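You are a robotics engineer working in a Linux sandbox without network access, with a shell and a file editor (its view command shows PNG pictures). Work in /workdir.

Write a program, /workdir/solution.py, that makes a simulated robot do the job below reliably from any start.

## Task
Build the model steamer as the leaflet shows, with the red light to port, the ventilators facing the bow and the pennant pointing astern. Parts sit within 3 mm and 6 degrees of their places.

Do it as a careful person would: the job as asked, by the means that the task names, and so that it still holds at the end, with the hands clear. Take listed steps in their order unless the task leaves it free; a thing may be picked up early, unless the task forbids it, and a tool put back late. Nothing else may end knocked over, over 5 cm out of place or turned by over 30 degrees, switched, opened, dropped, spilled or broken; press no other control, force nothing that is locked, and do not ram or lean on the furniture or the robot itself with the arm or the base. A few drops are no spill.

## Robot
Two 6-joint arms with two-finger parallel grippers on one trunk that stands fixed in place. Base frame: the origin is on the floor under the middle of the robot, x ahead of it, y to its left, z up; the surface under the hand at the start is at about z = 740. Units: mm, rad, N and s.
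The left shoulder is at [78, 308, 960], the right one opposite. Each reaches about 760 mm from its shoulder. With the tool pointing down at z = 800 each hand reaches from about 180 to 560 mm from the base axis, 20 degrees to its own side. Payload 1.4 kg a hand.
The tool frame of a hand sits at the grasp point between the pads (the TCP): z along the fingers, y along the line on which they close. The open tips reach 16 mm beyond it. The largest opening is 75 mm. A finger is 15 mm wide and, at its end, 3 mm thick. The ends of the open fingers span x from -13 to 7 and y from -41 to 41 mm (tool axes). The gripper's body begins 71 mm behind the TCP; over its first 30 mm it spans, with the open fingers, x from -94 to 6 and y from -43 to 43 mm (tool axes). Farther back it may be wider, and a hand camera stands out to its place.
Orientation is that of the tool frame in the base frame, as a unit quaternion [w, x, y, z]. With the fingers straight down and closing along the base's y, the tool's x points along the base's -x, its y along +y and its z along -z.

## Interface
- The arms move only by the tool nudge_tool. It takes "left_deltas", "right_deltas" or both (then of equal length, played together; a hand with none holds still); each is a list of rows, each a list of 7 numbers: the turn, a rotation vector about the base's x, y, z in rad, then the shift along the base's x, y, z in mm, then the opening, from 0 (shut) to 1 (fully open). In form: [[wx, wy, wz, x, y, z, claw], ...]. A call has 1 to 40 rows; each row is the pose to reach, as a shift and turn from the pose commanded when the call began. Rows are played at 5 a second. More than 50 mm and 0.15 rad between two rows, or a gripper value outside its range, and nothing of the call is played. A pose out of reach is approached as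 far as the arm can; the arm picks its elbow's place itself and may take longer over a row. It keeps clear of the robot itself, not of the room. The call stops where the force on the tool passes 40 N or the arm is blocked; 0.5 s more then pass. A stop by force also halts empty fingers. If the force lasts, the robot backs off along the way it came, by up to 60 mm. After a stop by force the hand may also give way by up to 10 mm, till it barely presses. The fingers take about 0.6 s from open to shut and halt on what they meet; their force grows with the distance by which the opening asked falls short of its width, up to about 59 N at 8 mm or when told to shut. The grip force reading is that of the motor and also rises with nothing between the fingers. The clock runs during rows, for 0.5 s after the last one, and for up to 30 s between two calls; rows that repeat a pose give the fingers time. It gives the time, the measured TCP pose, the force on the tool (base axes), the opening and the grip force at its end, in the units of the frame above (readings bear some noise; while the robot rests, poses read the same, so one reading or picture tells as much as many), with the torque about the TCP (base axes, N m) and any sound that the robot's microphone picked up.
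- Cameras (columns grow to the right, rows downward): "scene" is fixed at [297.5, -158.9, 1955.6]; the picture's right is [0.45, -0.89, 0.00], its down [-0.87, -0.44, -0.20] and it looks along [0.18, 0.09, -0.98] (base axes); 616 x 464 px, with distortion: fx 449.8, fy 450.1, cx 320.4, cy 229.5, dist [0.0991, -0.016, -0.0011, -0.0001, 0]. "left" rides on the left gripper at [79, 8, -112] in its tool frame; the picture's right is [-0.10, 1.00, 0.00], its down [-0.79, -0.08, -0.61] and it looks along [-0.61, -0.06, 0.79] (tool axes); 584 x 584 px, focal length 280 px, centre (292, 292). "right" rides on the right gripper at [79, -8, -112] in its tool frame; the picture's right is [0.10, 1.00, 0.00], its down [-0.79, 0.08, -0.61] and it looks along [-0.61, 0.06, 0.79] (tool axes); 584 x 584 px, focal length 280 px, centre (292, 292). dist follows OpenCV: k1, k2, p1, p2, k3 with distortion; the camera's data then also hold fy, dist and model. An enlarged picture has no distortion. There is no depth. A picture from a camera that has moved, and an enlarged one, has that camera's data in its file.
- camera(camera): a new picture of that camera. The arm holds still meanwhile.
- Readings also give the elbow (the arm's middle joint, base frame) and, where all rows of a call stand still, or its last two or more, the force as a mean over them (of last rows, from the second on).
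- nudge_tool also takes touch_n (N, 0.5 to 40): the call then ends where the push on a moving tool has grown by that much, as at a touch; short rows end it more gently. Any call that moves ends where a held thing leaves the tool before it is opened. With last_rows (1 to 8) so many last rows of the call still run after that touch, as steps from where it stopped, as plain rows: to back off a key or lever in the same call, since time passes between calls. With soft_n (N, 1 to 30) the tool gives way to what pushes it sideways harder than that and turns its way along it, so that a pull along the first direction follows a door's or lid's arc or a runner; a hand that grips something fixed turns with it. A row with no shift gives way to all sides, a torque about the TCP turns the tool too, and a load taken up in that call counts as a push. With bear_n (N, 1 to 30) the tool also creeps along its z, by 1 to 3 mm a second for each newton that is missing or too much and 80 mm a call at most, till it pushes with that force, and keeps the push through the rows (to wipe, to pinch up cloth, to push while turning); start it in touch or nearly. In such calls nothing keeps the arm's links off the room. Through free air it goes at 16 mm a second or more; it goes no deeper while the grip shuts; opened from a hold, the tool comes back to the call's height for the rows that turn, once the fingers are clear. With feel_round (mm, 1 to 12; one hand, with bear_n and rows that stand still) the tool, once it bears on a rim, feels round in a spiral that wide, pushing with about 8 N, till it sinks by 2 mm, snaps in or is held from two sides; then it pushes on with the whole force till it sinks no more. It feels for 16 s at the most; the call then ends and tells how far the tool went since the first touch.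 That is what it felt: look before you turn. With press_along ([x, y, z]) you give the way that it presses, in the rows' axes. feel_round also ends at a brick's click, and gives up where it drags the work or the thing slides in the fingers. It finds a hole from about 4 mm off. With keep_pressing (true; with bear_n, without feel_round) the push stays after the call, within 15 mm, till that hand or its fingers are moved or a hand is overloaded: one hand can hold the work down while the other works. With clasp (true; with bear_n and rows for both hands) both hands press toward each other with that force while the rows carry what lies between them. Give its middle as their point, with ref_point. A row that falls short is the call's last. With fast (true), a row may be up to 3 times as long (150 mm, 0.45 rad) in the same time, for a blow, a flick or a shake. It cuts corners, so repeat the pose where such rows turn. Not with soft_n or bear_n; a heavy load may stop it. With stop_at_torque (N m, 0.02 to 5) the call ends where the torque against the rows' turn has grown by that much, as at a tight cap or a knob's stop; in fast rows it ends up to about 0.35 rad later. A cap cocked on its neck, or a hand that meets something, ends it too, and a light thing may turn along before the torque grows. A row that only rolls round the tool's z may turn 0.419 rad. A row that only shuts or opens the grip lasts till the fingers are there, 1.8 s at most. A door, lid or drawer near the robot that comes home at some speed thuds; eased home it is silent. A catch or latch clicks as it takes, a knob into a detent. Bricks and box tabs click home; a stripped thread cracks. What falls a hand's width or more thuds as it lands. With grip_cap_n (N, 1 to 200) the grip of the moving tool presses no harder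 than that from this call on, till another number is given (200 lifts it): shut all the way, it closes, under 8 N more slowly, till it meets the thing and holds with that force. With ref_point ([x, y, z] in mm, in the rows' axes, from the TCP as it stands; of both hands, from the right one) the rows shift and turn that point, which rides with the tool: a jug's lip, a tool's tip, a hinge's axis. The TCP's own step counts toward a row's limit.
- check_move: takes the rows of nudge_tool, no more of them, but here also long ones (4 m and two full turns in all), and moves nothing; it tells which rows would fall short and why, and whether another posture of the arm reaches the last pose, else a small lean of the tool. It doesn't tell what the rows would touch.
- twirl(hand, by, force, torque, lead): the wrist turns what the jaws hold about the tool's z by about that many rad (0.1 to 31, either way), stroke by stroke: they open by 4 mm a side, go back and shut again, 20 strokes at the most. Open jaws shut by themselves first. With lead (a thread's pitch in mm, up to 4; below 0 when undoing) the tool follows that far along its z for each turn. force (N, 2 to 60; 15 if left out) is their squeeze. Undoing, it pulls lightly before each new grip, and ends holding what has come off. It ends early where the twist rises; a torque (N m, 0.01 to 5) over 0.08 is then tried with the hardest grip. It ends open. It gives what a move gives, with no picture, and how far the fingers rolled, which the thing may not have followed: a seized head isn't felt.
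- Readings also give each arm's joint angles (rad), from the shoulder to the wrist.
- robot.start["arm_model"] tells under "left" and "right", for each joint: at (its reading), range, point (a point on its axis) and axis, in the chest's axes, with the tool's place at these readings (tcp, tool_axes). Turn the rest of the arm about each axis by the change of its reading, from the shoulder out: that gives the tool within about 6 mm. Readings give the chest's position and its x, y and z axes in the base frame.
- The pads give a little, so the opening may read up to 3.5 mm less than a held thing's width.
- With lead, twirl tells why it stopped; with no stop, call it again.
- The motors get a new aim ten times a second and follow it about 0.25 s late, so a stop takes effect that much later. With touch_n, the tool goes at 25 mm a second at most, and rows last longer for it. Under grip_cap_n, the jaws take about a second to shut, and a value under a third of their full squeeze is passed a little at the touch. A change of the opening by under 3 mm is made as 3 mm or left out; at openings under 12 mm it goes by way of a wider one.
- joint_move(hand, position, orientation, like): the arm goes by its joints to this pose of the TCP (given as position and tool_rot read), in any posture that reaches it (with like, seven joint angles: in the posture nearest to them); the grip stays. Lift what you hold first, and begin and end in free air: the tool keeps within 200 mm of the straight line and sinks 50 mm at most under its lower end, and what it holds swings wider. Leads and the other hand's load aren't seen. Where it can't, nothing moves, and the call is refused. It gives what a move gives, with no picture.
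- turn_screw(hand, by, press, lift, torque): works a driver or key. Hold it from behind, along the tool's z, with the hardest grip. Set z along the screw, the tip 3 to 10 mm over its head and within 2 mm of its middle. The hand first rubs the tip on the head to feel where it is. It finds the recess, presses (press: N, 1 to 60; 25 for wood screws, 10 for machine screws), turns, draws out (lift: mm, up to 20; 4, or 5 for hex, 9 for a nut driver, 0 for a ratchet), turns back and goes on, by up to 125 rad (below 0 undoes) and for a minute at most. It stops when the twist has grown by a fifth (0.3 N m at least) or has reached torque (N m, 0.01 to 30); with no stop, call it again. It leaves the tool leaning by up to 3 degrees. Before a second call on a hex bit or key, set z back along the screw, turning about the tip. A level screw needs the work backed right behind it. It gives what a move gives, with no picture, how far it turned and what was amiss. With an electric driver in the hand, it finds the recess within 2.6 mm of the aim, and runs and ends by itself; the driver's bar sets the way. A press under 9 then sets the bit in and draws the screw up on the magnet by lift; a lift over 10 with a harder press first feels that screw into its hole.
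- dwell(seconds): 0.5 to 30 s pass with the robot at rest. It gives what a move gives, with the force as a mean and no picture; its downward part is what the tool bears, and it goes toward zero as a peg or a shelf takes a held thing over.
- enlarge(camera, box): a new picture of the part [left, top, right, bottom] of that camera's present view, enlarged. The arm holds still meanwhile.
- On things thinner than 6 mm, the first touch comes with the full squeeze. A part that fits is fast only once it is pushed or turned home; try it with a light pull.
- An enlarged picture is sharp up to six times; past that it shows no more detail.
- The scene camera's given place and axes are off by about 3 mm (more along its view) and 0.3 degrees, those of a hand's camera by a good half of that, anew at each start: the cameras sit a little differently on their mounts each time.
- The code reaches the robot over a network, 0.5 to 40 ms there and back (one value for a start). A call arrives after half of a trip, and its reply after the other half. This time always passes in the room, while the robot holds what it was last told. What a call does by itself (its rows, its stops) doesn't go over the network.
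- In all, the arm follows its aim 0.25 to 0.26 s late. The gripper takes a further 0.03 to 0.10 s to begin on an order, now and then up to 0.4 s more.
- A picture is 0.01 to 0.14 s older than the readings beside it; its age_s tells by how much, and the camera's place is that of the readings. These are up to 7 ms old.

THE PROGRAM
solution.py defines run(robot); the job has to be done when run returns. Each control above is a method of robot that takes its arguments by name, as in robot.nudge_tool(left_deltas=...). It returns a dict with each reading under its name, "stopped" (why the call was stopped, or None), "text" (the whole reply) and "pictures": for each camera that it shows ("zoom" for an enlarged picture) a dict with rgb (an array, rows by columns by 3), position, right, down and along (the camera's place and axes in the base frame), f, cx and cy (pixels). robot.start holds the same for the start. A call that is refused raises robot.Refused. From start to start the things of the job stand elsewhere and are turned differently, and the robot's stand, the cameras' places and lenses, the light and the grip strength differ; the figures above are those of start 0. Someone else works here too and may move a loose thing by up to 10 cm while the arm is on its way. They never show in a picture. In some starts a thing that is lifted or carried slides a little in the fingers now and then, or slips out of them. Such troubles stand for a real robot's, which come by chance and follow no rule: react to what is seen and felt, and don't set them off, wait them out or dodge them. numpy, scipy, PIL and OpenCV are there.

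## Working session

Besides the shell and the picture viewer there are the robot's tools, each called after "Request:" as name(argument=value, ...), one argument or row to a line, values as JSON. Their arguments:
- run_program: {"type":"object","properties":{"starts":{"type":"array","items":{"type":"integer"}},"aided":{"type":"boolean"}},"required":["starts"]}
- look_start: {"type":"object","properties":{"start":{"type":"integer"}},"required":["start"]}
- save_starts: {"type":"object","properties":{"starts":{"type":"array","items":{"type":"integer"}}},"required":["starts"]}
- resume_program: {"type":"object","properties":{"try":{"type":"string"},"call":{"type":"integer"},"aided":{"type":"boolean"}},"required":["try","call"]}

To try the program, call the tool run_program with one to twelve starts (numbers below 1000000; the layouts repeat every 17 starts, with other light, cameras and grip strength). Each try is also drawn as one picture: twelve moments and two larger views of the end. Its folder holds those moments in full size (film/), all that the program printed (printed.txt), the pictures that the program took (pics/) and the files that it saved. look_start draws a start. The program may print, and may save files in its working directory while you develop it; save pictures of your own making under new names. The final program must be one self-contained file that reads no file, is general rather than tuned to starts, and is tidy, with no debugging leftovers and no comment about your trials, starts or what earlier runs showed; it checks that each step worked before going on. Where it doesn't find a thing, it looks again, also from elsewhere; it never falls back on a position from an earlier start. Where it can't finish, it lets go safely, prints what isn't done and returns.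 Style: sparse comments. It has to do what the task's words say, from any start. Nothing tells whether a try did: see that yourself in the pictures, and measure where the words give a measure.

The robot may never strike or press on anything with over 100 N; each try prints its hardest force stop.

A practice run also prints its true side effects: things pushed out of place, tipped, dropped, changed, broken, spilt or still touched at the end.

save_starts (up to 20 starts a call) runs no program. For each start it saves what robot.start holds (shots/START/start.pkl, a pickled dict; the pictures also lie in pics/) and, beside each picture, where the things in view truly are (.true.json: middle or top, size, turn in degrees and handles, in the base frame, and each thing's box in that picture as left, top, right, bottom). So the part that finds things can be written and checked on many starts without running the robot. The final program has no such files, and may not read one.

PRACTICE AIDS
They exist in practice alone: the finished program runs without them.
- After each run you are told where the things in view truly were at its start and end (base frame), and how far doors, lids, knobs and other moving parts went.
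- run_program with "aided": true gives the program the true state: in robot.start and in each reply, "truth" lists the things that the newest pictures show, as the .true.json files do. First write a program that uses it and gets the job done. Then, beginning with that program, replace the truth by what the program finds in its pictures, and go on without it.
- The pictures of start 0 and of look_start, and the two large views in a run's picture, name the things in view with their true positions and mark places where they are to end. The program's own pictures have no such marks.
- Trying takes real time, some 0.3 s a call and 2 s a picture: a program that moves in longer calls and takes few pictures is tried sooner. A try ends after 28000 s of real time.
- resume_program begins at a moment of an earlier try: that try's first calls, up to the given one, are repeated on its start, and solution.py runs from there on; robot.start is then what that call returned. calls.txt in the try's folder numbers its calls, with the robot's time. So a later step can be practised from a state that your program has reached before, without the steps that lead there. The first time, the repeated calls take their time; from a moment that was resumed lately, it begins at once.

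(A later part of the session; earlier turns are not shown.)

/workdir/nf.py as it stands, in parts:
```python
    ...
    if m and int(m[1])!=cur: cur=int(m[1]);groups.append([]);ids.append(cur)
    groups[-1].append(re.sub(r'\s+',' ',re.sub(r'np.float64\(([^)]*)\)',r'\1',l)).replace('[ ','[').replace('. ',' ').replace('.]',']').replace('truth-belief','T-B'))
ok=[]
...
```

View /workdir/v/m.png

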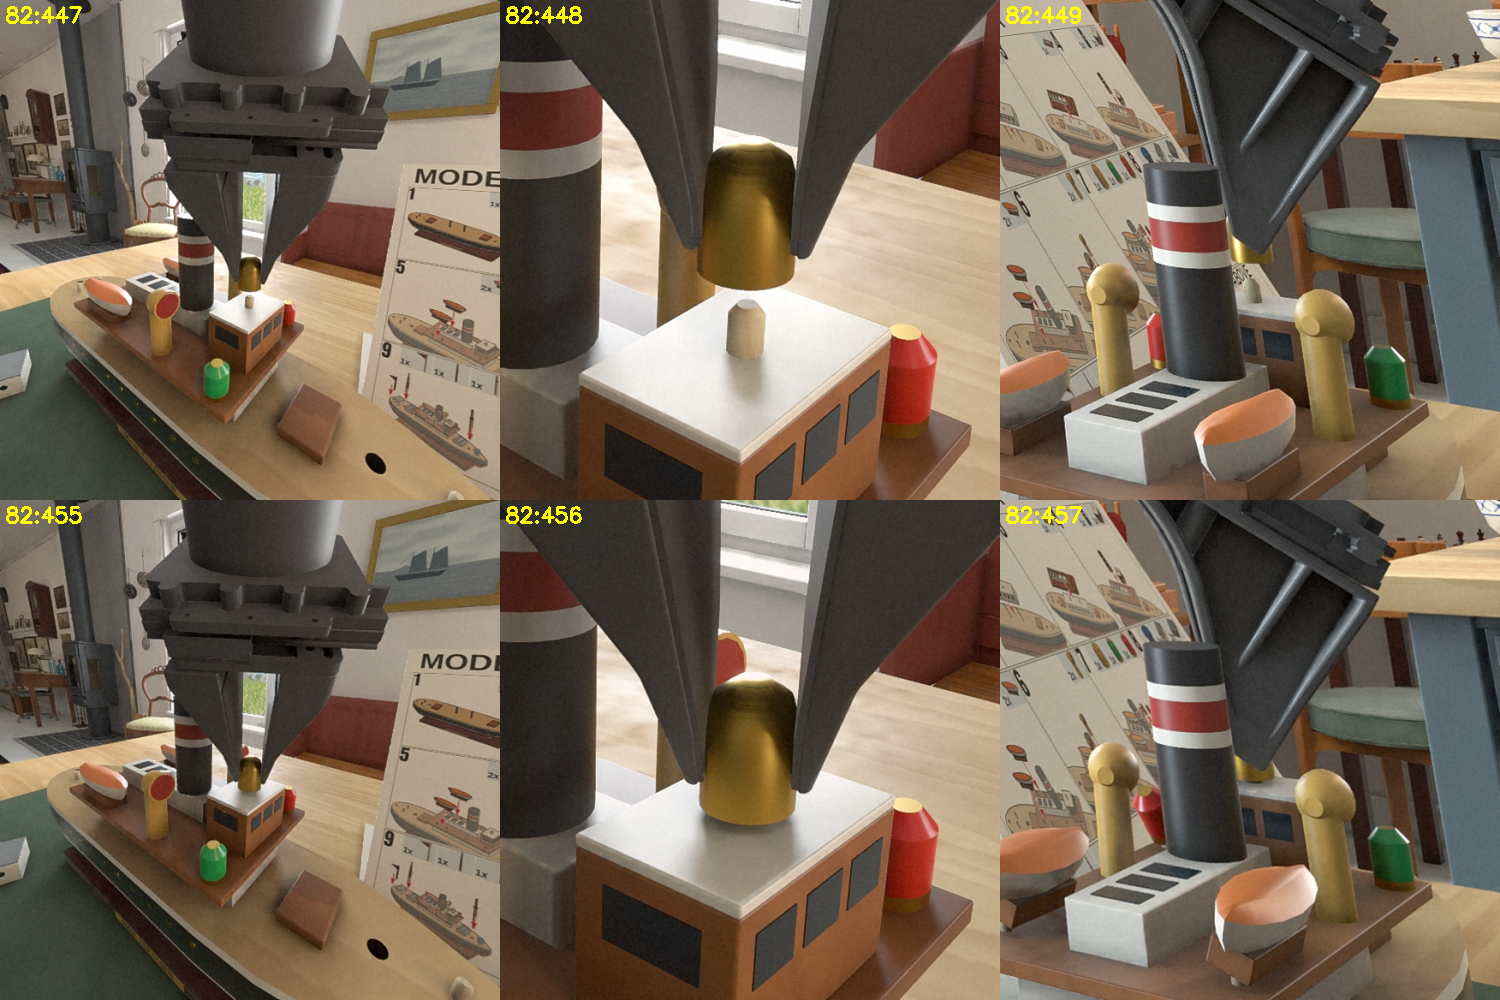

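```bash
cd /workdir; export OMP_NUM_THREADS=1 OPENBLAS_NUM_THREADS=1; grep -n "" runs/024_start82/notes.txt | sed -n '125,$p' | sed 's/np.float64//g' | cut -c1-170; cat src/l_job.py
```

```text
125:STEP 17 n 734 pick flagstaff l w6 t62>66 ln0 e72/121 fr20/4 c13
126:STEP 17 n 745 hold flagstaff l w5 t66>66 ln0 e121/121 fr4/4 c8
127:  slid [-4.57 14.61 -1.63  2.72 -0.33 -9.71]
128:STEP 17 n 750 hold flagstaff l w5 t80>80 ln0 e130/130 fr8/8 c8
129:  peck 0 n1 lead 22 land [-0.4  0.4] rot [-0.4 -0.3  0.5] h 29 -> [-0.5  0.5 13.9]
130:  in drop 0.0 h -0.2 seen [ 0.  -0.6  0.6  0.2 -0.5 -0.1]
131:  from above [-207.94   -0.03   62.58] lean 1 yaw -179 769
132:  seated flagstaff sup 0.89 n 314 v2 [-1.2  0.3  0.7 -0.2 -0.  -0.1]
133:STEP 18 n 771 pick lamp l w18 t42>42 ln0 e42/75 fr3/16 c16 ->[ 150. -240.    0.]t0
134:STEP 18 n 784 hold lamp l w17 t43>43 ln0 e77/77 fr13/13 c1 ->[ 150. -240.    0.]t0
135:STEP 18 n 792 pick lamp r w18 t36>36 ln0 e124/73 fr14/20 c2
136:STEP 18 n 801 hold lamp r w17 t36>36 ln-0 e73/73 fr12/12 c1
137:  peck 0 n1 lead 45 land [0.1 0.1] rot [ 0.2 -0.5  0.4] h 54 -> [ 1.2 -0.3 35.5]
138:  in drop 0.0 h -0.5 seen [-1.4  2.1 -0.3 -6.5 -2.1  0.8]
139:  seated lamp sup 0.60 n 239 v2 [ 0.3 -0.4  0.1 -0.2 -0.2 -0.3]
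140:  seated lifeboat sup 0.21 n 251 v2 [ 1.   0.7 -0.8  0.6  0.3  1.9]
141:INSPECT: off lifeboat
142:  seated lifeboat sup 0.20 n 513 v2 [ 1.  -1.3  1.5 -0.6 -0.7  1.1]
143:INSPECT: off lifeboat
144:  seated hatch cover sup 0.81 n 437 v2 [ 0.1  0.8 -0.1 -0.1 -0.1 -0.1]
145:  seated stern cabin sup 0.81 n 437 v2 [ 0.   0.5 -0.6  0.3  0.1 -0.2]
146:  seated mainmast sup 0.77 n 356 v2 [ 0.  -0.1  0.2  0.2  0.2 -0.2]
147:  seated flagstaff sup 0.80 n 409 v2 [-1.3  0.2  0.6  0.  -0.1 -0. ]
148:  seated funnel sup 0.86 n 480 v2 [-0.1  0.1 -0.2  0.2 -0.1  0. ]
149:  seated ventilator sup 0.78 n 279 v2 [-0.1  0.1 12.7  0.4  0.2  0.1]
150:INSPECT: off ventilator
151:  seated ventilator sup 0.71 n 343 v2 [ 0.1  0.1  2.6 -0.1 -0.1  0.3]
152:  seated red light sup 0.15 n 215 v2 [ 0.4 -1.3  1.3  0.3  0.6  7.5]
153:INSPECT: off red light
154:  seated green light sup 0.86 n 321 v2 [-0.2  0.1  0.8 -0.2 -0.1  0. ]
155:  seated binnacle sup 0.64 n 191 v2 [-0.1  0.3  0.9  0.1 -0.  -0.2]
156:  seated capstan sup 0.88 n 186 v2 [-0.1 -0.1  0.3 -0.2 -0.  -0. ]
157:  seated hatch cover sup 0.82 n 432 v2 [-0.3  0.7  0.   0.1  0.5  0.1]
158:  seated lamp sup 0.56 n 251 v2 [ 0.3 -1.  -2.2 -0.3  0.1 -0.1]
159:STEP 4 n 861 pick lifeboat l w20 t46>47 ln24 e51/56 fr8/8 c22
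160:  changed [ -1.01 -23.57   0.09 -10.51  -1.45  -2.11]
161:STEP 4 n 864 pick lifeboat l w20 t47>42 ln0 e55/115 fr3/20 c32 ->[-465.  -60.  -10.]t0
162:STEP 4 n 877 hold lifeboat l w19 t42>42 ln-0 e115/115 fr20/20 c1 ->[-465.  -60.  -10.]t0
163:STEP 4 n 885 pick lifeboat l w20 t47>47 ln24 e122/56 fr18/8 c17
164:STEP 4 n 896 hold lifeboat l w19 t48>48 ln24 e57/57 fr7/7 c5
165:  peck 0 n2 lead 7 land [ 0.2 -0.5] rot [-1.  -0.3  0.1] h 14 -> [ 0.6 -1.6  0.4]
166:  lost? 0.48 2 0.56
167:  in drop 2 h 0.4 seen [-0.1  0.1 -0.5  0.3 -0.9 -0. ]
168:  seated lifeboat sup 0.77 n 238 v2 [ 0.2 -0.4  0.3  0.3 -0.3  0.3]
169:STEP 5 n 916 pick lifeboat l w20 t42>43 ln8 e65/62 fr8/8 c9
170:  seated lifeboat sup 0.68 n 414 v2 [ 0.2  0.1 -0.3  0.   0.4  0.2]
171:STEP 6 n 922 pick ventilator r w19 t54>22 ln1 e66/129 fr2/20 c50 ->[ 168. -224.    6.]t76
172:  seated ventilator sup 0.75 n 320 v2 [ 0.1  0.  12.   0.2  0.4 -0.1]
173:  NOT home
174:STEP 6 n 936 hold ventilator r w18 t22>22 ln1 e129/129 fr20/20 c0 ->[ 168. -224.    6.]t76
175:STEP 6 n 943 pick ventilator r w19 t17>72 ln0 e130/98 fr3/0 c27
176:  changed [-16.98  19.51  -0.67   5.51   5.74  -1.94]
177:STEP 6 n 946 pick ventilator r w44 t12>14 ln0 e100/130 fr10/9 c43 ->[ 168. -224.    6.]t89
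178:STEP 6 n 956 hold ventilator r w44 t14>14 ln0 e131/131 fr11/11 c0 ->[ 168. -224.    6.]t89
179:STEP 6 n 964 pick ventilator r w19 t17>72 ln0 e130/98 fr3/0 c27
180:STEP 6 n 975 hold ventilator r w18 t74>74 ln1 e100/100 fr2/2 c15
181:  peck 0 n2 lead 10 land [ 0.2 -0.2] rot [ 0.8  0.1 -0.2] h 20 -> [-0.1 -0.2  0.5]
182:  lost? 0.49 1 0.55
183:  in drop 0.0 h 0.5 seen [0.5 1.3 0.7 0.5 1.6 1.7]
184:  seated ventilator sup 0.82 n 128 v2 [ 0.1 -0.1  0.3  1.   0.5  0.1]
185:STEP 8 n 995 pick red light r w14 t38>37 ln8 e59/57 fr3/3 c21
186:   truth-belief lying red light [-11.3   2.5  -2.5] dyaw 0 tilt 90/0 at [ 54.  43. 124.]
187:  seated red light sup 0.55 n 87 v2 [-0.3 -0.2 -1.7 -1.3  1.3 -0.2]


# ---------------------------------------------------------------- the job


def scene_views(site):
    """Views of the fixed camera with the arms where they hide least; the first call also finds the ship."""
    eye, table = site.overviews[0].T[:3, 3], np.mgrid[280:720:20.0, -560:560:20.0, 770:771].reshape(3, -1).T
    for arm in site.arms:
        options = [(swing, *ASIDE[1:]) for swing in (65, 78, 45, 25, 5)]
        site.park(arm, max(options, key=lambda angles: unhidden(eye, table, arm.links(arm.posture(angles))).sum()))
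    whole = site.overview(site.robot.camera(camera='scene')['pictures']['scene'])
    if site.ship is None:
        site.overviews.append(whole)
        ship, camera, support = find_ship(site, site.overviews)
        note('ship', ship[:3, 3], round(yaw_of(ship) / DEG, 1), round(support, 2))  #D
        if support < 0.2:
            raise Trouble('the hull is not in sight')
        site.ship, site.scene = ship, camera @ inv(whole.T)
    whole.T, pics = site.scene @ whole.T, []
    for X in (-380, -20, 340):
        uv = whole.project(apply(site.ship, box(X - 200, X + 200, -300, 200, 0, 30)))[0]
        half = np.minimum(0.44 * (np.ptp(uv, axis=0) / whole.size).max(), 0.5) * whole.size
        centre = np.clip((uv.min(0) + uv.max(0)) / 2, half, whole.size - half)
        reply = site.robot.enlarge(camera='scene', box=[int(v) for v in (*(centre - half), *(centre + half))])
        pics.append(site.overview(reply['pictures']['zoom']))
    fit = align(pics, [(shape, T) for shape, T in site.fixtures()], site.ship[:3, 3], spread(1, 8), [(site.belly, site.ship, 0.0)], 6)
    site.scene = inv(fit.move) @ site.scene if fit.support > 0.3 else site.scene
    for pic in pics:
        pic.T = site.scene @ pic.T
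    return [View(site, pic) for pic in pics]


def hand_views(site, arm, place, distance, tilt, turn=0):
    """Views of a hand's camera over a place in the ship's axes."""
    room = site.room()
    try:
        site.travel(arm, site.viewpoint(arm, apply(site.ship, place), distance, room, tilt, turn), room, OPEN)
    except (Trouble, site.robot.Refused):
        return []
    pics = [arm.shoot(), *[arm.enlarge(np.array([u, 0.25]) * arm.size, arm.size / 4) for u in (0.27, 0.73)]]
    if not arm.fingers_found:
        arm.fingers_found = find_fingers(site, arm, [pics[0], arm.zoom(arm.pose()[:3, 3], 52)])
        for pic in pics:
            arm.mount_picture(pic)
    orient(site, arm, pics)
    return [View(site, pic) for pic in pics]


def missing(site):
    names = [row[0] for row in LEAFLET]
    for part in site.parts:
        names.remove(part.name)
    return names


def survey(site):
    """Looks over the whole table, by turns from two sets of places, and finds the loose parts anew."""
    site.surveys += 1
    views = scene_views(site)
    spots = [((-110, -170, 0), 380, 0, 0), ((-380, -190, 0), 380, 0, 0), ((-370, 60, 0), 380, 15, 0), ((-60, 0, 85), 300, 45, 25)]
    if site.surveys % 2 == 0:
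        spots = [((-60, -210, 0), 300, 15, -30), ((-270, -220, 0), 300, 10, 30), ((-460, -150, 0), 300, 10, -30),
                 ((-330, 90, 0), 320, 30, -30), ((-480, 70, 0), 320, 25, 20), ((-110, 30, 85), 300, 20, 0)]
    for arm in site.arms:
        site.park(arm.mate)
        for (X, Y, Z), distance, tilt, turn in spots:
            views += hand_views(site, arm, (X * arm.side, Y, Z), distance, tilt, turn * arm.side)
    site.former, site.mislaid = [part for part in site.parts if part.step is None], []
    site.parts = [part for part in site.parts if part.step is not None]
    doubtful = discover(site, views, missing(site))
    for part in site.former + [Part(find.name, site.kinds[find.name], find.T) for find in doubtful if site.surveys > 1]:
        taken = [p.middle() for p in site.parts] + site.struck.get(part.name, []) * (part not in site.former)
        if part.name in missing(site) and all(norm(part.middle() - place) > 15 for place in taken):
            site.parts.append(part)
            note('  kept', part.name, part in site.former, part.middle())  #D
    site.surveyed, site.former = True, []
    note('survey: missing', missing(site)); survey_truth(site)  #D


def look_around(site, name, place):
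    """Looks for a missing part near a place, from several sides."""
    X, Y, Z = apply(inv(site.ship), place)
    arm, views, count = site.arms[0 if place[1] > 0 else 1], [], missing(site).count(name)
    for arm, distance, tilt, turn in ((arm, 330, 10, 0), (arm, 280, 30, 35), (arm, 280, 30, -35), (arm.mate, 380, 30, 0)):
        if missing(site).count(name) >= max(count, 1):
            site.park(arm.mate)
            views += hand_views(site, arm, (X, Y, min(max(Z - 20, 0), 85)), distance, tilt, turn * arm.side)
            discover(site, views, [name])
    note('look_around: missing', missing(site))  #D


def search(site):
    """Looks for parts where they went missing, else everywhere."""
    if site.mislaid:
        look_around(site, *site.mislaid.pop())
    elif site.surveys < 8:
        survey(site)


def steady(site):
    """After a trouble: notes a part that has left the fingers, and lifts one that is still held."""
    for arm in site.arms:
        part = arm.held
        if part:
            part.T, part.refusals = arm.pose() @ arm.grip, part.refusals + 1
            with contextlib.suppress(Trouble, site.robot.Refused):
                arm.play([arm.aim] * 3, 0)
                arm.glide(shifted(arm.pose(), UP * (lead_of(site, part) + 10)))
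            if arm.width < 2.5:
                site.strike_off(part)
                arm.held = None


def attempt(site, action, *arguments):
    """Tells whether an action went through."""
    try:
        action(site, *arguments)
        return True
    except (Trouble, site.robot.Refused, ValueError) as trouble:
        note('TROUBLE', site.robot.n, trouble if not isinstance(trouble, ValueError) else traceback.format_exc())  #D
        steady(site)
        return False


def next_move(site, step):
    """The cheapest first move of a step, or one that clears the way for it."""
    parts = [part for part in site.parts if part.name == LEAFLET[step][0] and part.step is None]
    moves = [move for move in (plan(site, part, step) for part in parts) if move]
    if moves:
        return min(moves, key=lambda move: move.cost)
    for part in parts:
        others = [p for p in site.parts if p.step is None and p is not part]
        for other in sorted(others, key=lambda p: norm(p.middle() - part.middle()) - p.shape.radius)[:3]:
            move = norm(other.middle() - part.middle()) < other.shape.radius + 110 and plan_aside(site, other, part.middle())
            if move:
                return move
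    return next(filter(None, (plan_aside(site, part, part.middle()) for part in parts)), None)


def next_move_in_hand(site, arm, step, move):
    """The move for a held part: the one begun if it still does, else a new way to its seat, else one to set it down."""
    part = arm.held
    move = move and part.refusals < 2 and revised(site, move)
    if not move:
        site.failed[part.name].append(arm.grasp)
    wanted = step is not None and part.name == LEAFLET[step][0] and part.refusals < 2
    return move or wanted and plan(site, part, step) or plan_aside(site, part)


def carry_out(site, move, step):
    site.park(move.arm.mate, WATCHING)
    note('STEP', step, 'n', site.robot.n, 'hold' if move.arm.held else 'pick', describe(site, move))  #D
    place(site, move) if move.arm.held else pick(site, move, step)


def done(site, step):
    return any(part.step == step for part in site.parts)


def do_step(site, step):
    """Tries until the step's part is seen on its seat."""
    name, move, unplanned = LEAFLET[step][0], None, 0
    site.stopovers[name], site.failed[name] = 0, []
    for _ in range(30):
        holder = next((arm for arm in site.arms if arm.held), None)
        for part in [] if holder else site.parts[:]:
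            if part.name == name == 'flagstaff' and part.step is None and not part.witness:
                attempt(site, look_down, part, step)
        loose = [part for part in site.parts if part.name == name and part.step is None]
        if done(site, step) or unplanned > 2:
            break
        if not holder and not loose:
            attempt(site, search)
            continue
        move = next_move_in_hand(site, holder, step, move) if holder else next_move(site, step)
        if move is None:
            note('NO PLAN', name)  #D
            unplanned += 1
            for part in [] if holder else loose:
                site.strike_off(part)
        elif not attempt(site, carry_out, move, step) and not holder:
            site.failed[move.part.name].append(move.grasp)


def inspect(site, arm):
    """Looks over one half of the steamer; a part that is plainly off its seat counts as loose again."""
    room = site.room()
    site.park(arm.mate, WATCHING)
    site.travel(arm, site.viewpoint(arm, apply(site.ship, (-70 * arm.side, 0, 130)), 260, room, 25), room, OPEN)
    for part in site.parts:
        mine = (site.ship[1, 3] - part.T[1, 3]) * arm.side < 0
        if mine and part.step is not None and all(row[1] != part.name and part.step for row in LEAFLET):
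            T, fit, off = measure(site, arm, part, part.step)
            if fit.count > 30 and (fit.support < 0.25 or fit.support > 0.5 and off > 1.3):
                note('INSPECT: off', part.name)  #D
                part.T, part.step = fit.move @ T, None


def build(site):
    """Takes the leaflet's stages in their order, and none before the last one is whole."""
    for stage in STAGES:
        for step in 2 * stage:
            do_step(site, step)
        if not all(done(site, step) for step in stage):
            return


def clear_hands(site):
    for arm in site.arms:
        for _ in range(6):
            move = arm.held and plan_aside(site, arm.held)
            if move:
                attempt(site, place, move)
        attempt(site, Site.park, arm)


def run(robot):
    site = Site(robot)
    if any(attempt(site, survey) for _ in range(3)):
        build(site)
        if not any(arm.held for arm in site.arms):
            for arm in site.arms:
                attempt(site, inspect, arm)
            build(site)
        clear_hands(site)
    undone = [row[0] for step, row in enumerate(LEAFLET) if not done(site, step)]
    print('Not in place: ' + ', '.join(undone) if undone else 'The steamer is built.')
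```

```bash
cd /workdir; cat src/d_see.py src/h_find.py
```

```text
# ---------------------------------------------------------------- fitting shapes to pictures


def camera_pose(data):
    u, _, v = np.linalg.svd(np.array([data['right'], data['down'], data['along']], float).T)
    return pose(data['position'], u @ v)


class Picture:
    """One picture; T is where its camera is believed to be."""

    def __init__(self, data):
        self.T = camera_pose(data)
        self.f, self.c = float(data['f']), np.array([data['cx'], data['cy']], float) - 0.5
        rgb = np.ascontiguousarray(data['rgb'][..., :3])
        if np.any(data.get('dist', 0)):
            K = np.array([[self.f, 0, self.c[0]], [0, data.get('fy', self.f), self.c[1]], [0, 0, 1]])
            plain = K.copy()
            plain[1, 1] = self.f
            rgb = cv2.undistort(rgb, K, np.array(data['dist'], float), None, plain)
        self.rgb = cv2.GaussianBlur(rgb.astype(np.uint8), (0, 0), 0.7)
        self.size = np.array(rgb.shape[1::-1])
        self.blurs, self.hand = {1: self.rgb}, []

    def blurred(self, stride):
        if stride not in self.blurs:
            self.blurs[stride] = cv2.GaussianBlur(self.rgb, (0, 0), 0.7 * stride)
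        return self.blurs[stride]

    def fingers(self):
        """The hands in a hand camera's picture, as bodies."""
        return [(shape, self.T @ T, margin) for shape, T, margin in self.hand]

    def project(self, P):
        Q = (np.asarray(P, float) - self.T[:3, 3]) @ self.T[:3, :3]
        depth = np.maximum(Q[..., 2:], 1e-3)
        return Q[..., :2] / depth * self.f + self.c, depth[..., 0]

    def inside(self, uv, border=3):
        return ((uv >= border) & (uv <= self.size - 1 - border)).all(-1)

    def rays(self, uv):
        uv = np.asarray(uv, float)
        return np.concatenate([(uv - self.c) / self.f, np.ones(uv.shape[:-1] + (1,))], -1) @ self.T[:3, :3].T

    def on_level(self, uv, z):
        d = self.rays(uv)
        return self.T[:3, 3] + d * (z - self.T[2, 3]) / np.minimum(d[..., 2:], -1e-6)

    def sample(self, uv, image=None):
        uv = np.asarray(uv, np.float32)
        flat = uv.reshape(len(uv), -1, 2)
        image = self.rgb if image is None else image
        out = cv2.remap(image, flat[..., 0], flat[..., 1], cv2.INTER_LINEAR, borderMode=cv2.BORDER_REPLICATE)
        return out.reshape(uv.shape[:-1] + image.shape[2:]).astype(np.float32)


def unhidden(eye, P, bodies):
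    """Bodies are (shape, pose, margin)."""
    seen = np.ones(len(P), bool)
    for shape, T, margin in bodies:
        i = np.flatnonzero(seen)
        if len(i):
            back = inv(T)
            seen[i] = ~shape.hides(apply(back, eye), apply(back, P[i]), margin)
    return seen


def outline(pic, shape, T, blockers=(), spacing=3.0, most=500):
    """The shape's edge samples that show in a picture: index, point, pixel, normal in the picture, depth."""
    eye = pic.T[:3, 3]
    sight = apply(inv(T), eye) - shape.edge
    reach = norm(sight, axis=1)
    a, b = (sight * shape.n1).sum(1) / reach, (sight * shape.n2).sum(1) / reach
    i = np.flatnonzero(((a > 0) != (b > 0)) | (shape.crease & (np.minimum(a, b) > 0.1)))
    P = apply(T, shape.edge[i])
    uv, depth = pic.project(P)
    run = pic.project(P + 0.1 * shape.along[i] @ T[:3, :3].T)[0] - uv
    scale = norm(run, axis=1) + 1e-9
    keep = pic.inside(uv) & (depth > 30)
    wanted = scale * 10 * shape.length[i] / spacing
    wanted *= min(1.0, most / max(np.minimum(wanted, 1)[keep].sum(), 1))
    keep = np.flatnonzero(keep & (i / len(shape.edge) < wanted))
    keep = keep[unhidden(eye, P[keep], [(shape, T, 0.0), *pic.fingers(), *blockers])]
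    normal = run[keep][:, ::-1] * (1, -1) / scale[keep, None]
    return i[keep], P[keep], uv[keep], normal, depth[keep]


def find_edges(pic, uv, normal, reach, stride):
    """How far along each normal the likeliest edge lies, and how clear it is (0 to 1)."""
    r = int(math.ceil(reach)) + 2
    steps = np.arange(-r, r + 1.0)
    normal, side = normal * stride, normal[:, ::-1] * (stride, -stride)
    grid = (uv[:, None, None] + steps[:, None, None] * normal[:, None, None]
            + np.array([-1.5, 0, 1.5])[:, None] * side[:, None, None])
    line = pic.sample(grid, pic.blurred(stride)).mean(2)
    level = (line[:, 2:] + line[:, :-2]).mean(2) / 2
    slope = norm(line[:, 2:] - line[:, :-2], axis=2) / np.sqrt(level + 30)
    left, mid, right = slope[:, :-2], slope[:, 1:-1], slope[:, 2:]
    clear = np.clip((mid - 0.35) / 1.3, 0, 1) * ((mid >= left) & (mid > right))
    k = (clear * mid ** 0.3 * np.exp(-0.5 * (steps[2:-2] / (0.6 * reach)) ** 2)).argmax(1)
    n = np.arange(len(uv))
    left, mid, right = left[n, k], mid[n, k], right[n, k]
    between = np.clip(0.5 * (left - right) / np.minimum(left - 2 * mid + right, -1e-6), -1, 1)
    return (steps[2:-2][k] + between) * stride, clear[n, k]


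def edge_gradient(pic, uv, normal, depth):
    """Pixels along the normal for each mm that a point moves."""
    g = np.c_[normal * pic.f, -(normal * (uv - pic.c)).sum(1)] / depth[:, None]
    return g @ pic.T[:3, :3].T


ONE_PART = dict(most=250, finest=0.6, trust=600.0)


class Fit:
    def __init__(self, move, info, support, count):
        self.move, self.info, self.support, self.count = move, info, support, count


def align(pics, bodies, pivot, prior, blockers=(), reach=3.0, start=None, most=400, finest=0.0, trust=3000.0):
    """The common motion about a pivot that lays the bodies' (shape, pose) edges on those of the pictures.

    Edges are sought within reach (mm) at first, then ever closer. Together they weigh no more than trust (1/mm^2).
    """
    x = np.zeros(6) if start is None else np.array(start, float)
    info, support, count = np.zeros((6, 6)), 0.0, 0
    scales = [pic.f / norm(pivot - pic.T[:3, 3]) for pic in pics]
    finest = max(finest, 2 / max(scales), 0.3)
    reach = max(reach, finest)
    for reach in [*np.geomspace(reach, finest, 1 + math.ceil(math.log(reach / finest, 1.6))), finest]:
        move = twist(x, pivot)
        moved = [(shape, move @ T, 0.0) for shape, T in bodies]
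        rows = []
        for pic, scale in zip(pics, scales):
            stride = 2 ** max(0, math.ceil(math.log2(reach * scale / 9)))
            pixels = max(2.0, reach * scale / stride)
            for k, (shape, T, _) in enumerate(moved):
                _, P, uv, normal, depth = outline(pic, shape, T, [*moved[:k], *moved[k + 1:], *blockers], most=most)
                if len(P):
                    off, clear = find_edges(pic, uv, normal, pixels, stride)
                    g = edge_gradient(pic, uv, normal, depth)
                    noise = np.hypot((0.15 + 0.12 * pixels) * stride, 0.06 * pic.f / depth)
                    rows.append(np.c_[np.cross(P - pivot - x[3:], g), g, off, clear, noise])
        if not rows:
            return Fit(move, info, 0.0, 0)
        rows = np.vstack(rows)
        J, off, clear, noise = rows[:, :6], rows[:, 6], rows[:, 7], rows[:, 8]
        step = np.zeros(6)
        for width in (4.0, 3.0, 2.0, 1.5, 1.5):
            w = 0.25 * clear / noise ** 2 / (1 + ((off - J @ step) / (width * noise)) ** 2) ** 2
            w *= min(1.0, trust / (w @ (J[:, 3:] ** 2).sum(1) + 1e-9))
            info = J.T @ (J * w[:, None])
            step = np.linalg.solve(info + prior, J.T @ (w * off) - prior @ x)
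        x = np.r_[rotvec(rotmat(step[:3]) @ rotmat(x[:3])), x[3:] + step[3:]]
        support = float((clear * np.exp(-0.5 * ((off - J @ step) / (1.5 * noise)) ** 2)).mean())
        count = len(off)
    return Fit(twist(x, pivot), info, support, count)


def spread(turn, shift, R=np.eye(3)):
    """The weight of a belief with these deviations (degrees, mm) along the axes R."""
    W = np.zeros((6, 6))
    W[:3, :3] = R @ np.diag(1 / (np.broadcast_to(turn, 3) * DEG) ** 2) @ R.T
    W[3:, 3:] = R @ np.diag(1 / np.broadcast_to(shift, 3).astype(float) ** 2) @ R.T
    return W


def edge_maps(pic, slack):
    """For eight directions of the normal: how much of such an edge lies within slack pixels."""
    gx, gy = (cv2.Sobel(pic.rgb, cv2.CV_32F, *d, scale=0.25) for d in ((1, 0), (0, 1)))
    xx, yy, xy = (gx * gx).sum(2), (gy * gy).sum(2), (gx * gy).sum(2)
    clear = np.clip((np.sqrt((xx + yy) / (pic.rgb.mean(2, np.float32) + 30)) - 0.5) / 1.8, 0, 1)
    angle = np.arctan2(2 * xy, xx - yy)
    disc = cv2.getStructuringElement(cv2.MORPH_ELLIPSE, (slack | 1, slack | 1))
    maps = []
    for k in range(8):
        m = clear * np.clip((np.cos(angle - k * math.pi / 4) - 0.55) / 0.35, 0, 1)
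        m = cv2.GaussianBlur(cv2.dilate(m, disc), (0, 0), 0.4 * slack)
        maps.append(m - 0.6 * cv2.blur(m, (10 * slack + 1,) * 2))
    return np.array(maps)


def direction_bins(normal):
    return np.round(np.arctan2(normal[:, 1], normal[:, 0]) / (math.pi / 8)).astype(int) % 8


def best_moves(pic, bodies, pivot, blockers, moves, apart, slack=5, keep=4):
    """Of these motions about a pivot, those that match the picture best and shift the outline that many pixels apart."""
    found = [outline(pic, s, T, [*[(*b, 0.0) for b in bodies if b[1] is not T], *blockers], 6.0, 200) for s, T in bodies]
    P, bins = np.vstack([f[1] for f in found]), direction_bins(np.vstack([f[3] for f in found]))
    if len(P) < 20:
        return [np.zeros(6)]

    def pixels(some):
        return pic.project((P - pivot) @ Rotation.from_rotvec(some[:, :3]).as_matrix().transpose(0, 2, 1) + pivot + some[:, None, 3:])[0]
    maps, scores, best = edge_maps(pic, slack), [], []
    for uv in map(pixels, np.array_split(moves, len(moves) // 250 + 1)):
        u, v = np.clip(uv + 0.5, 0, pic.size - 1).astype(int).transpose(2, 0, 1)
        scores.append((maps[bins, v, u] * pic.inside(uv)).sum(1))
    ranked = moves[np.argsort(-np.concatenate(scores))[:300]]
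    for x, uv in zip(ranked, pixels(ranked)):
        if len(best) < keep and all(norm(uv - other, axis=1).max() > apart for _, other in best):
            best.append((x, uv))
    return [x for x, _ in best]


# ---------------------------------------------------------------- finding the ship and the parts


def level(T, z):
    return pose((*T[:2, 3], z), rz(yaw_of(T)))


def find_ship(site, pics):
    """The ship's pose from the green board in pictures of the scene camera, and that camera's true pose."""
    x, y = np.mgrid[100:1100:3.0, -800:800:3.0]
    green = np.zeros(x.shape, np.uint8)
    for pic in pics:
        uv = pic.project(np.dstack([x, y, np.full_like(x, MAT_TOP)]))[0]
        r, g, b = (pic.sample(uv) * pic.inside(uv)[..., None]).transpose(2, 0, 1)
        green |= cv2.morphologyEx(((g > 1.17 * r + 2) & (g > 1.03 * b)).astype(np.uint8), cv2.MORPH_OPEN, np.ones((4, 4)))
    size = (round((MAT[1] - MAT[0]) / 3), round((MAT[3] - MAT[2]) / 3))
    guesses = []
    for angle in range(0, 180, 2):
        turn = cv2.getRotationMatrix2D((x.shape[1] / 2, x.shape[0] / 2), angle, 1) + [[0, 0, 50], [0, 0, 150]]
        turned = cv2.warpAffine(green.astype(np.float32), turn, (x.shape[1] + 100, x.shape[0] + 300))
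        score = sum(cv2.boxFilter(turned, -1, (size[0] + k, size[1] + k), normalize=False) for k in (-6, -3, 0))
        _, most, _, at = cv2.minMaxLoc(score)
        column, row = cv2.invertAffineTransform(turn) @ (*at, 1)
        guesses.append((most, pose((100 + 3 * row, -800 + 3 * column, MAT_TOP), rz((90 - angle) * DEG))))
    middle = max(guesses, key=lambda guess: guess[0])[1]
    fits = []
    for turn, shift in itertools.product((0, math.pi), (0, -15, 15)):
        T = middle @ pose(R=rz(turn)) @ pose((shift, -(MAT[2] + MAT[3]) / 2, 0))
        fit = align(pics, [(site.slipway, T)], T[:3, 3], spread((0.3, 0.3, 3), (15, 15, 5)), [(site.belly, T, 0.0)], 20)
        fits.append((fit.support, fit.move @ T))
    support, seen = max(fits, key=lambda fit: fit[0])
    ship = level(seen, MAT_TOP)
    return ship, ship @ inv(seen) @ pics[0].T, support


def view_centre(site, pic):
    """The point of the ship or the table that the middle of a picture shows."""
    ray, eye = unit(pic.rays(pic.size * (0.5, 0.35))), pic.T[:3, 3]
    return eye + ray * np.clip((eye[2] - MAT_TOP - 40) / max(-ray[2], 0.1), 100, 500)


def sight(arm, pics, bodies, pivot, own, blockers, reach=3.0, start=None, **care):
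    """Fits bodies, themselves doubtful by own, to an arm's pictures."""
    return align(pics, bodies, pivot, np.linalg.inv(arm.doubt(pivot) + own), blockers, reach, start, **care)


def accept(arm, pics, fit, pivot, own):
    """Shares out a fitted motion between the arm's belief and the bodies; gives the bodies' share."""
    doubt, before = arm.doubt(pivot), arm.camera()
    share = doubt @ np.linalg.solve(doubt + own, motion(fit.move, pivot))
    arm.learn(inv(twist(share, pivot)) @ before, pivot, np.linalg.solve(np.eye(6) + fit.info @ own, fit.info))
    for pic in pics:
        arm.mount_picture(pic)
    return arm.camera() @ inv(before) @ fit.move


def vague(turn, shift, R=np.eye(3)):
    return np.linalg.inv(spread(turn, shift, R))


def hunt(arm, pic, bodies, pivot, own, blockers):
    """Fits bodies to a picture from many beginnings."""
    doubt, wrist, rng = arm.doubt(pivot), apply(arm.pose(), -WRIST_TO_TCP), np.random.default_rng(0)

    def best_of(starts, *others):
        fits = [sight(arm, [pic], bodies, pivot, own, blockers, 14 * norm(pivot - pic.T[:3, 3]) / pic.f, x) for x in starts]
        return max([*fits, *others], key=lambda fit: fit.support * fit.count ** 0.25)
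    steps = np.linspace(-1, 1, 15) * min(12 * DEG, 2.5 * math.sqrt(np.trace(doubt[:3, :3])))
    turns = np.array(list(itertools.product(steps, steps, steps, [0], [0], [0])))
    fit = best_of([None, *[motion(twist(x, wrist), pivot) for x in best_moves(pic, bodies, wrist, blockers, turns, 18)]])
    for tries in range(10):
        if fit.support < 0.62 or not tries:
            scatter = np.linalg.solve(np.eye(6) + doubt @ fit.info / 1500, doubt)
            fit = best_of(rng.multivariate_normal(motion(fit.move, pivot), (scatter + scatter.T) / 2, 4), fit)
    return fit


def convincing(fit):
    """The support that a fit needs where it goes against what was believed."""
    return np.interp(fit.count, (300, 1000), (0.55, 0.42))


def orient(site, arm, pics):
    """Tells the arm where it is from the ship in its pictures, the widest first."""
    pivot, own = view_centre(site, pics[0]), vague(0.05, 0.15)
    bodies, blockers = site.fixtures(), site.blockers(fixtures=False)
    pixel = norm(pivot - pics[0].T[:3, 3]) / pics[0].f

    def fitted(lost):
        fit = (hunt(arm, pics[0], bodies, pivot, own, blockers) if lost
               else sight(arm, pics[:1], bodies, pivot, own, blockers, 12 * pixel))
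        fit = sight(arm, pics, bodies, pivot, own, blockers, 3 * pixel, motion(fit.move, pivot))
        x = motion(fit.move, pivot)
        return fit, x @ np.linalg.solve(arm.doubt(pivot) + own, x)
    fit, surprise = fitted(np.trace(arm.doubt(pivot)[:3, :3]) > (1.2 * DEG) ** 2)
    if fit.count > 40 and (fit.support < 0.5 or surprise > 30):
        kept = arm.cov
        arm.cov = kept + np.diag(np.r_[arm.DOUBT[:15] ** 2 / 6, np.zeros(15)])
        again = fitted(True)
        note('  lost?', round(fit.support, 2), round(surprise), round(again[0].support, 2))  #D
        if again[0].support > max(convincing(again[0]), fit.support + (0.06 if surprise < 25 else -0.02)):
            fit, surprise = again
        else:
            arm.cov = kept
    good = fit.count > 40 and fit.support > (0.35 if surprise < 25 else convincing(fit))
    mark('orient', support=fit.support, count=fit.count, surprise=surprise, good=good)  #D
    note('  orient', round(fit.support, 2), fit.count, round(surprise), good) if surprise > 25 or not good and fit.count > 40 else 0  #D
    if good:
        accept(arm, pics, fit, pivot, own)
    arm.oriented = good


def find_fingers(site, arm, pics):
    """Tells the arm how its camera sits, from the open fingers in its pictures."""
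    T = arm.pose()
    bodies = [(blade, T @ pose((-0.9, side * (arm.width / 2 + 0.2), -0.6))) for blade, side in zip(site.hand.blades, (1, -1))]
    prior = np.linalg.inv(arm.doubt(T[:3, 3], False))
    for pic in pics:
        pic.hand = []
    fit = align(pics[:1], bodies, T[:3, 3], prior, reach=4.5)
    fit = align(pics, bodies, T[:3, 3], prior, reach=1.2, start=motion(fit.move, T[:3, 3]))
    if fit.support > 0.3:
        info = np.linalg.solve(np.eye(6) + fit.info @ vague(0.4, 0.3), fit.info)
        arm.learn(inv(fit.move) @ pics[0].T, T[:3, 3], info, False)
    for pic in pics:
        arm.mount_picture(pic)
    note('fingers', arm.hand, round(fit.support, 2), arm.error[arm.MOUNT][3:])  #D
    return fit.support > 0.3
```

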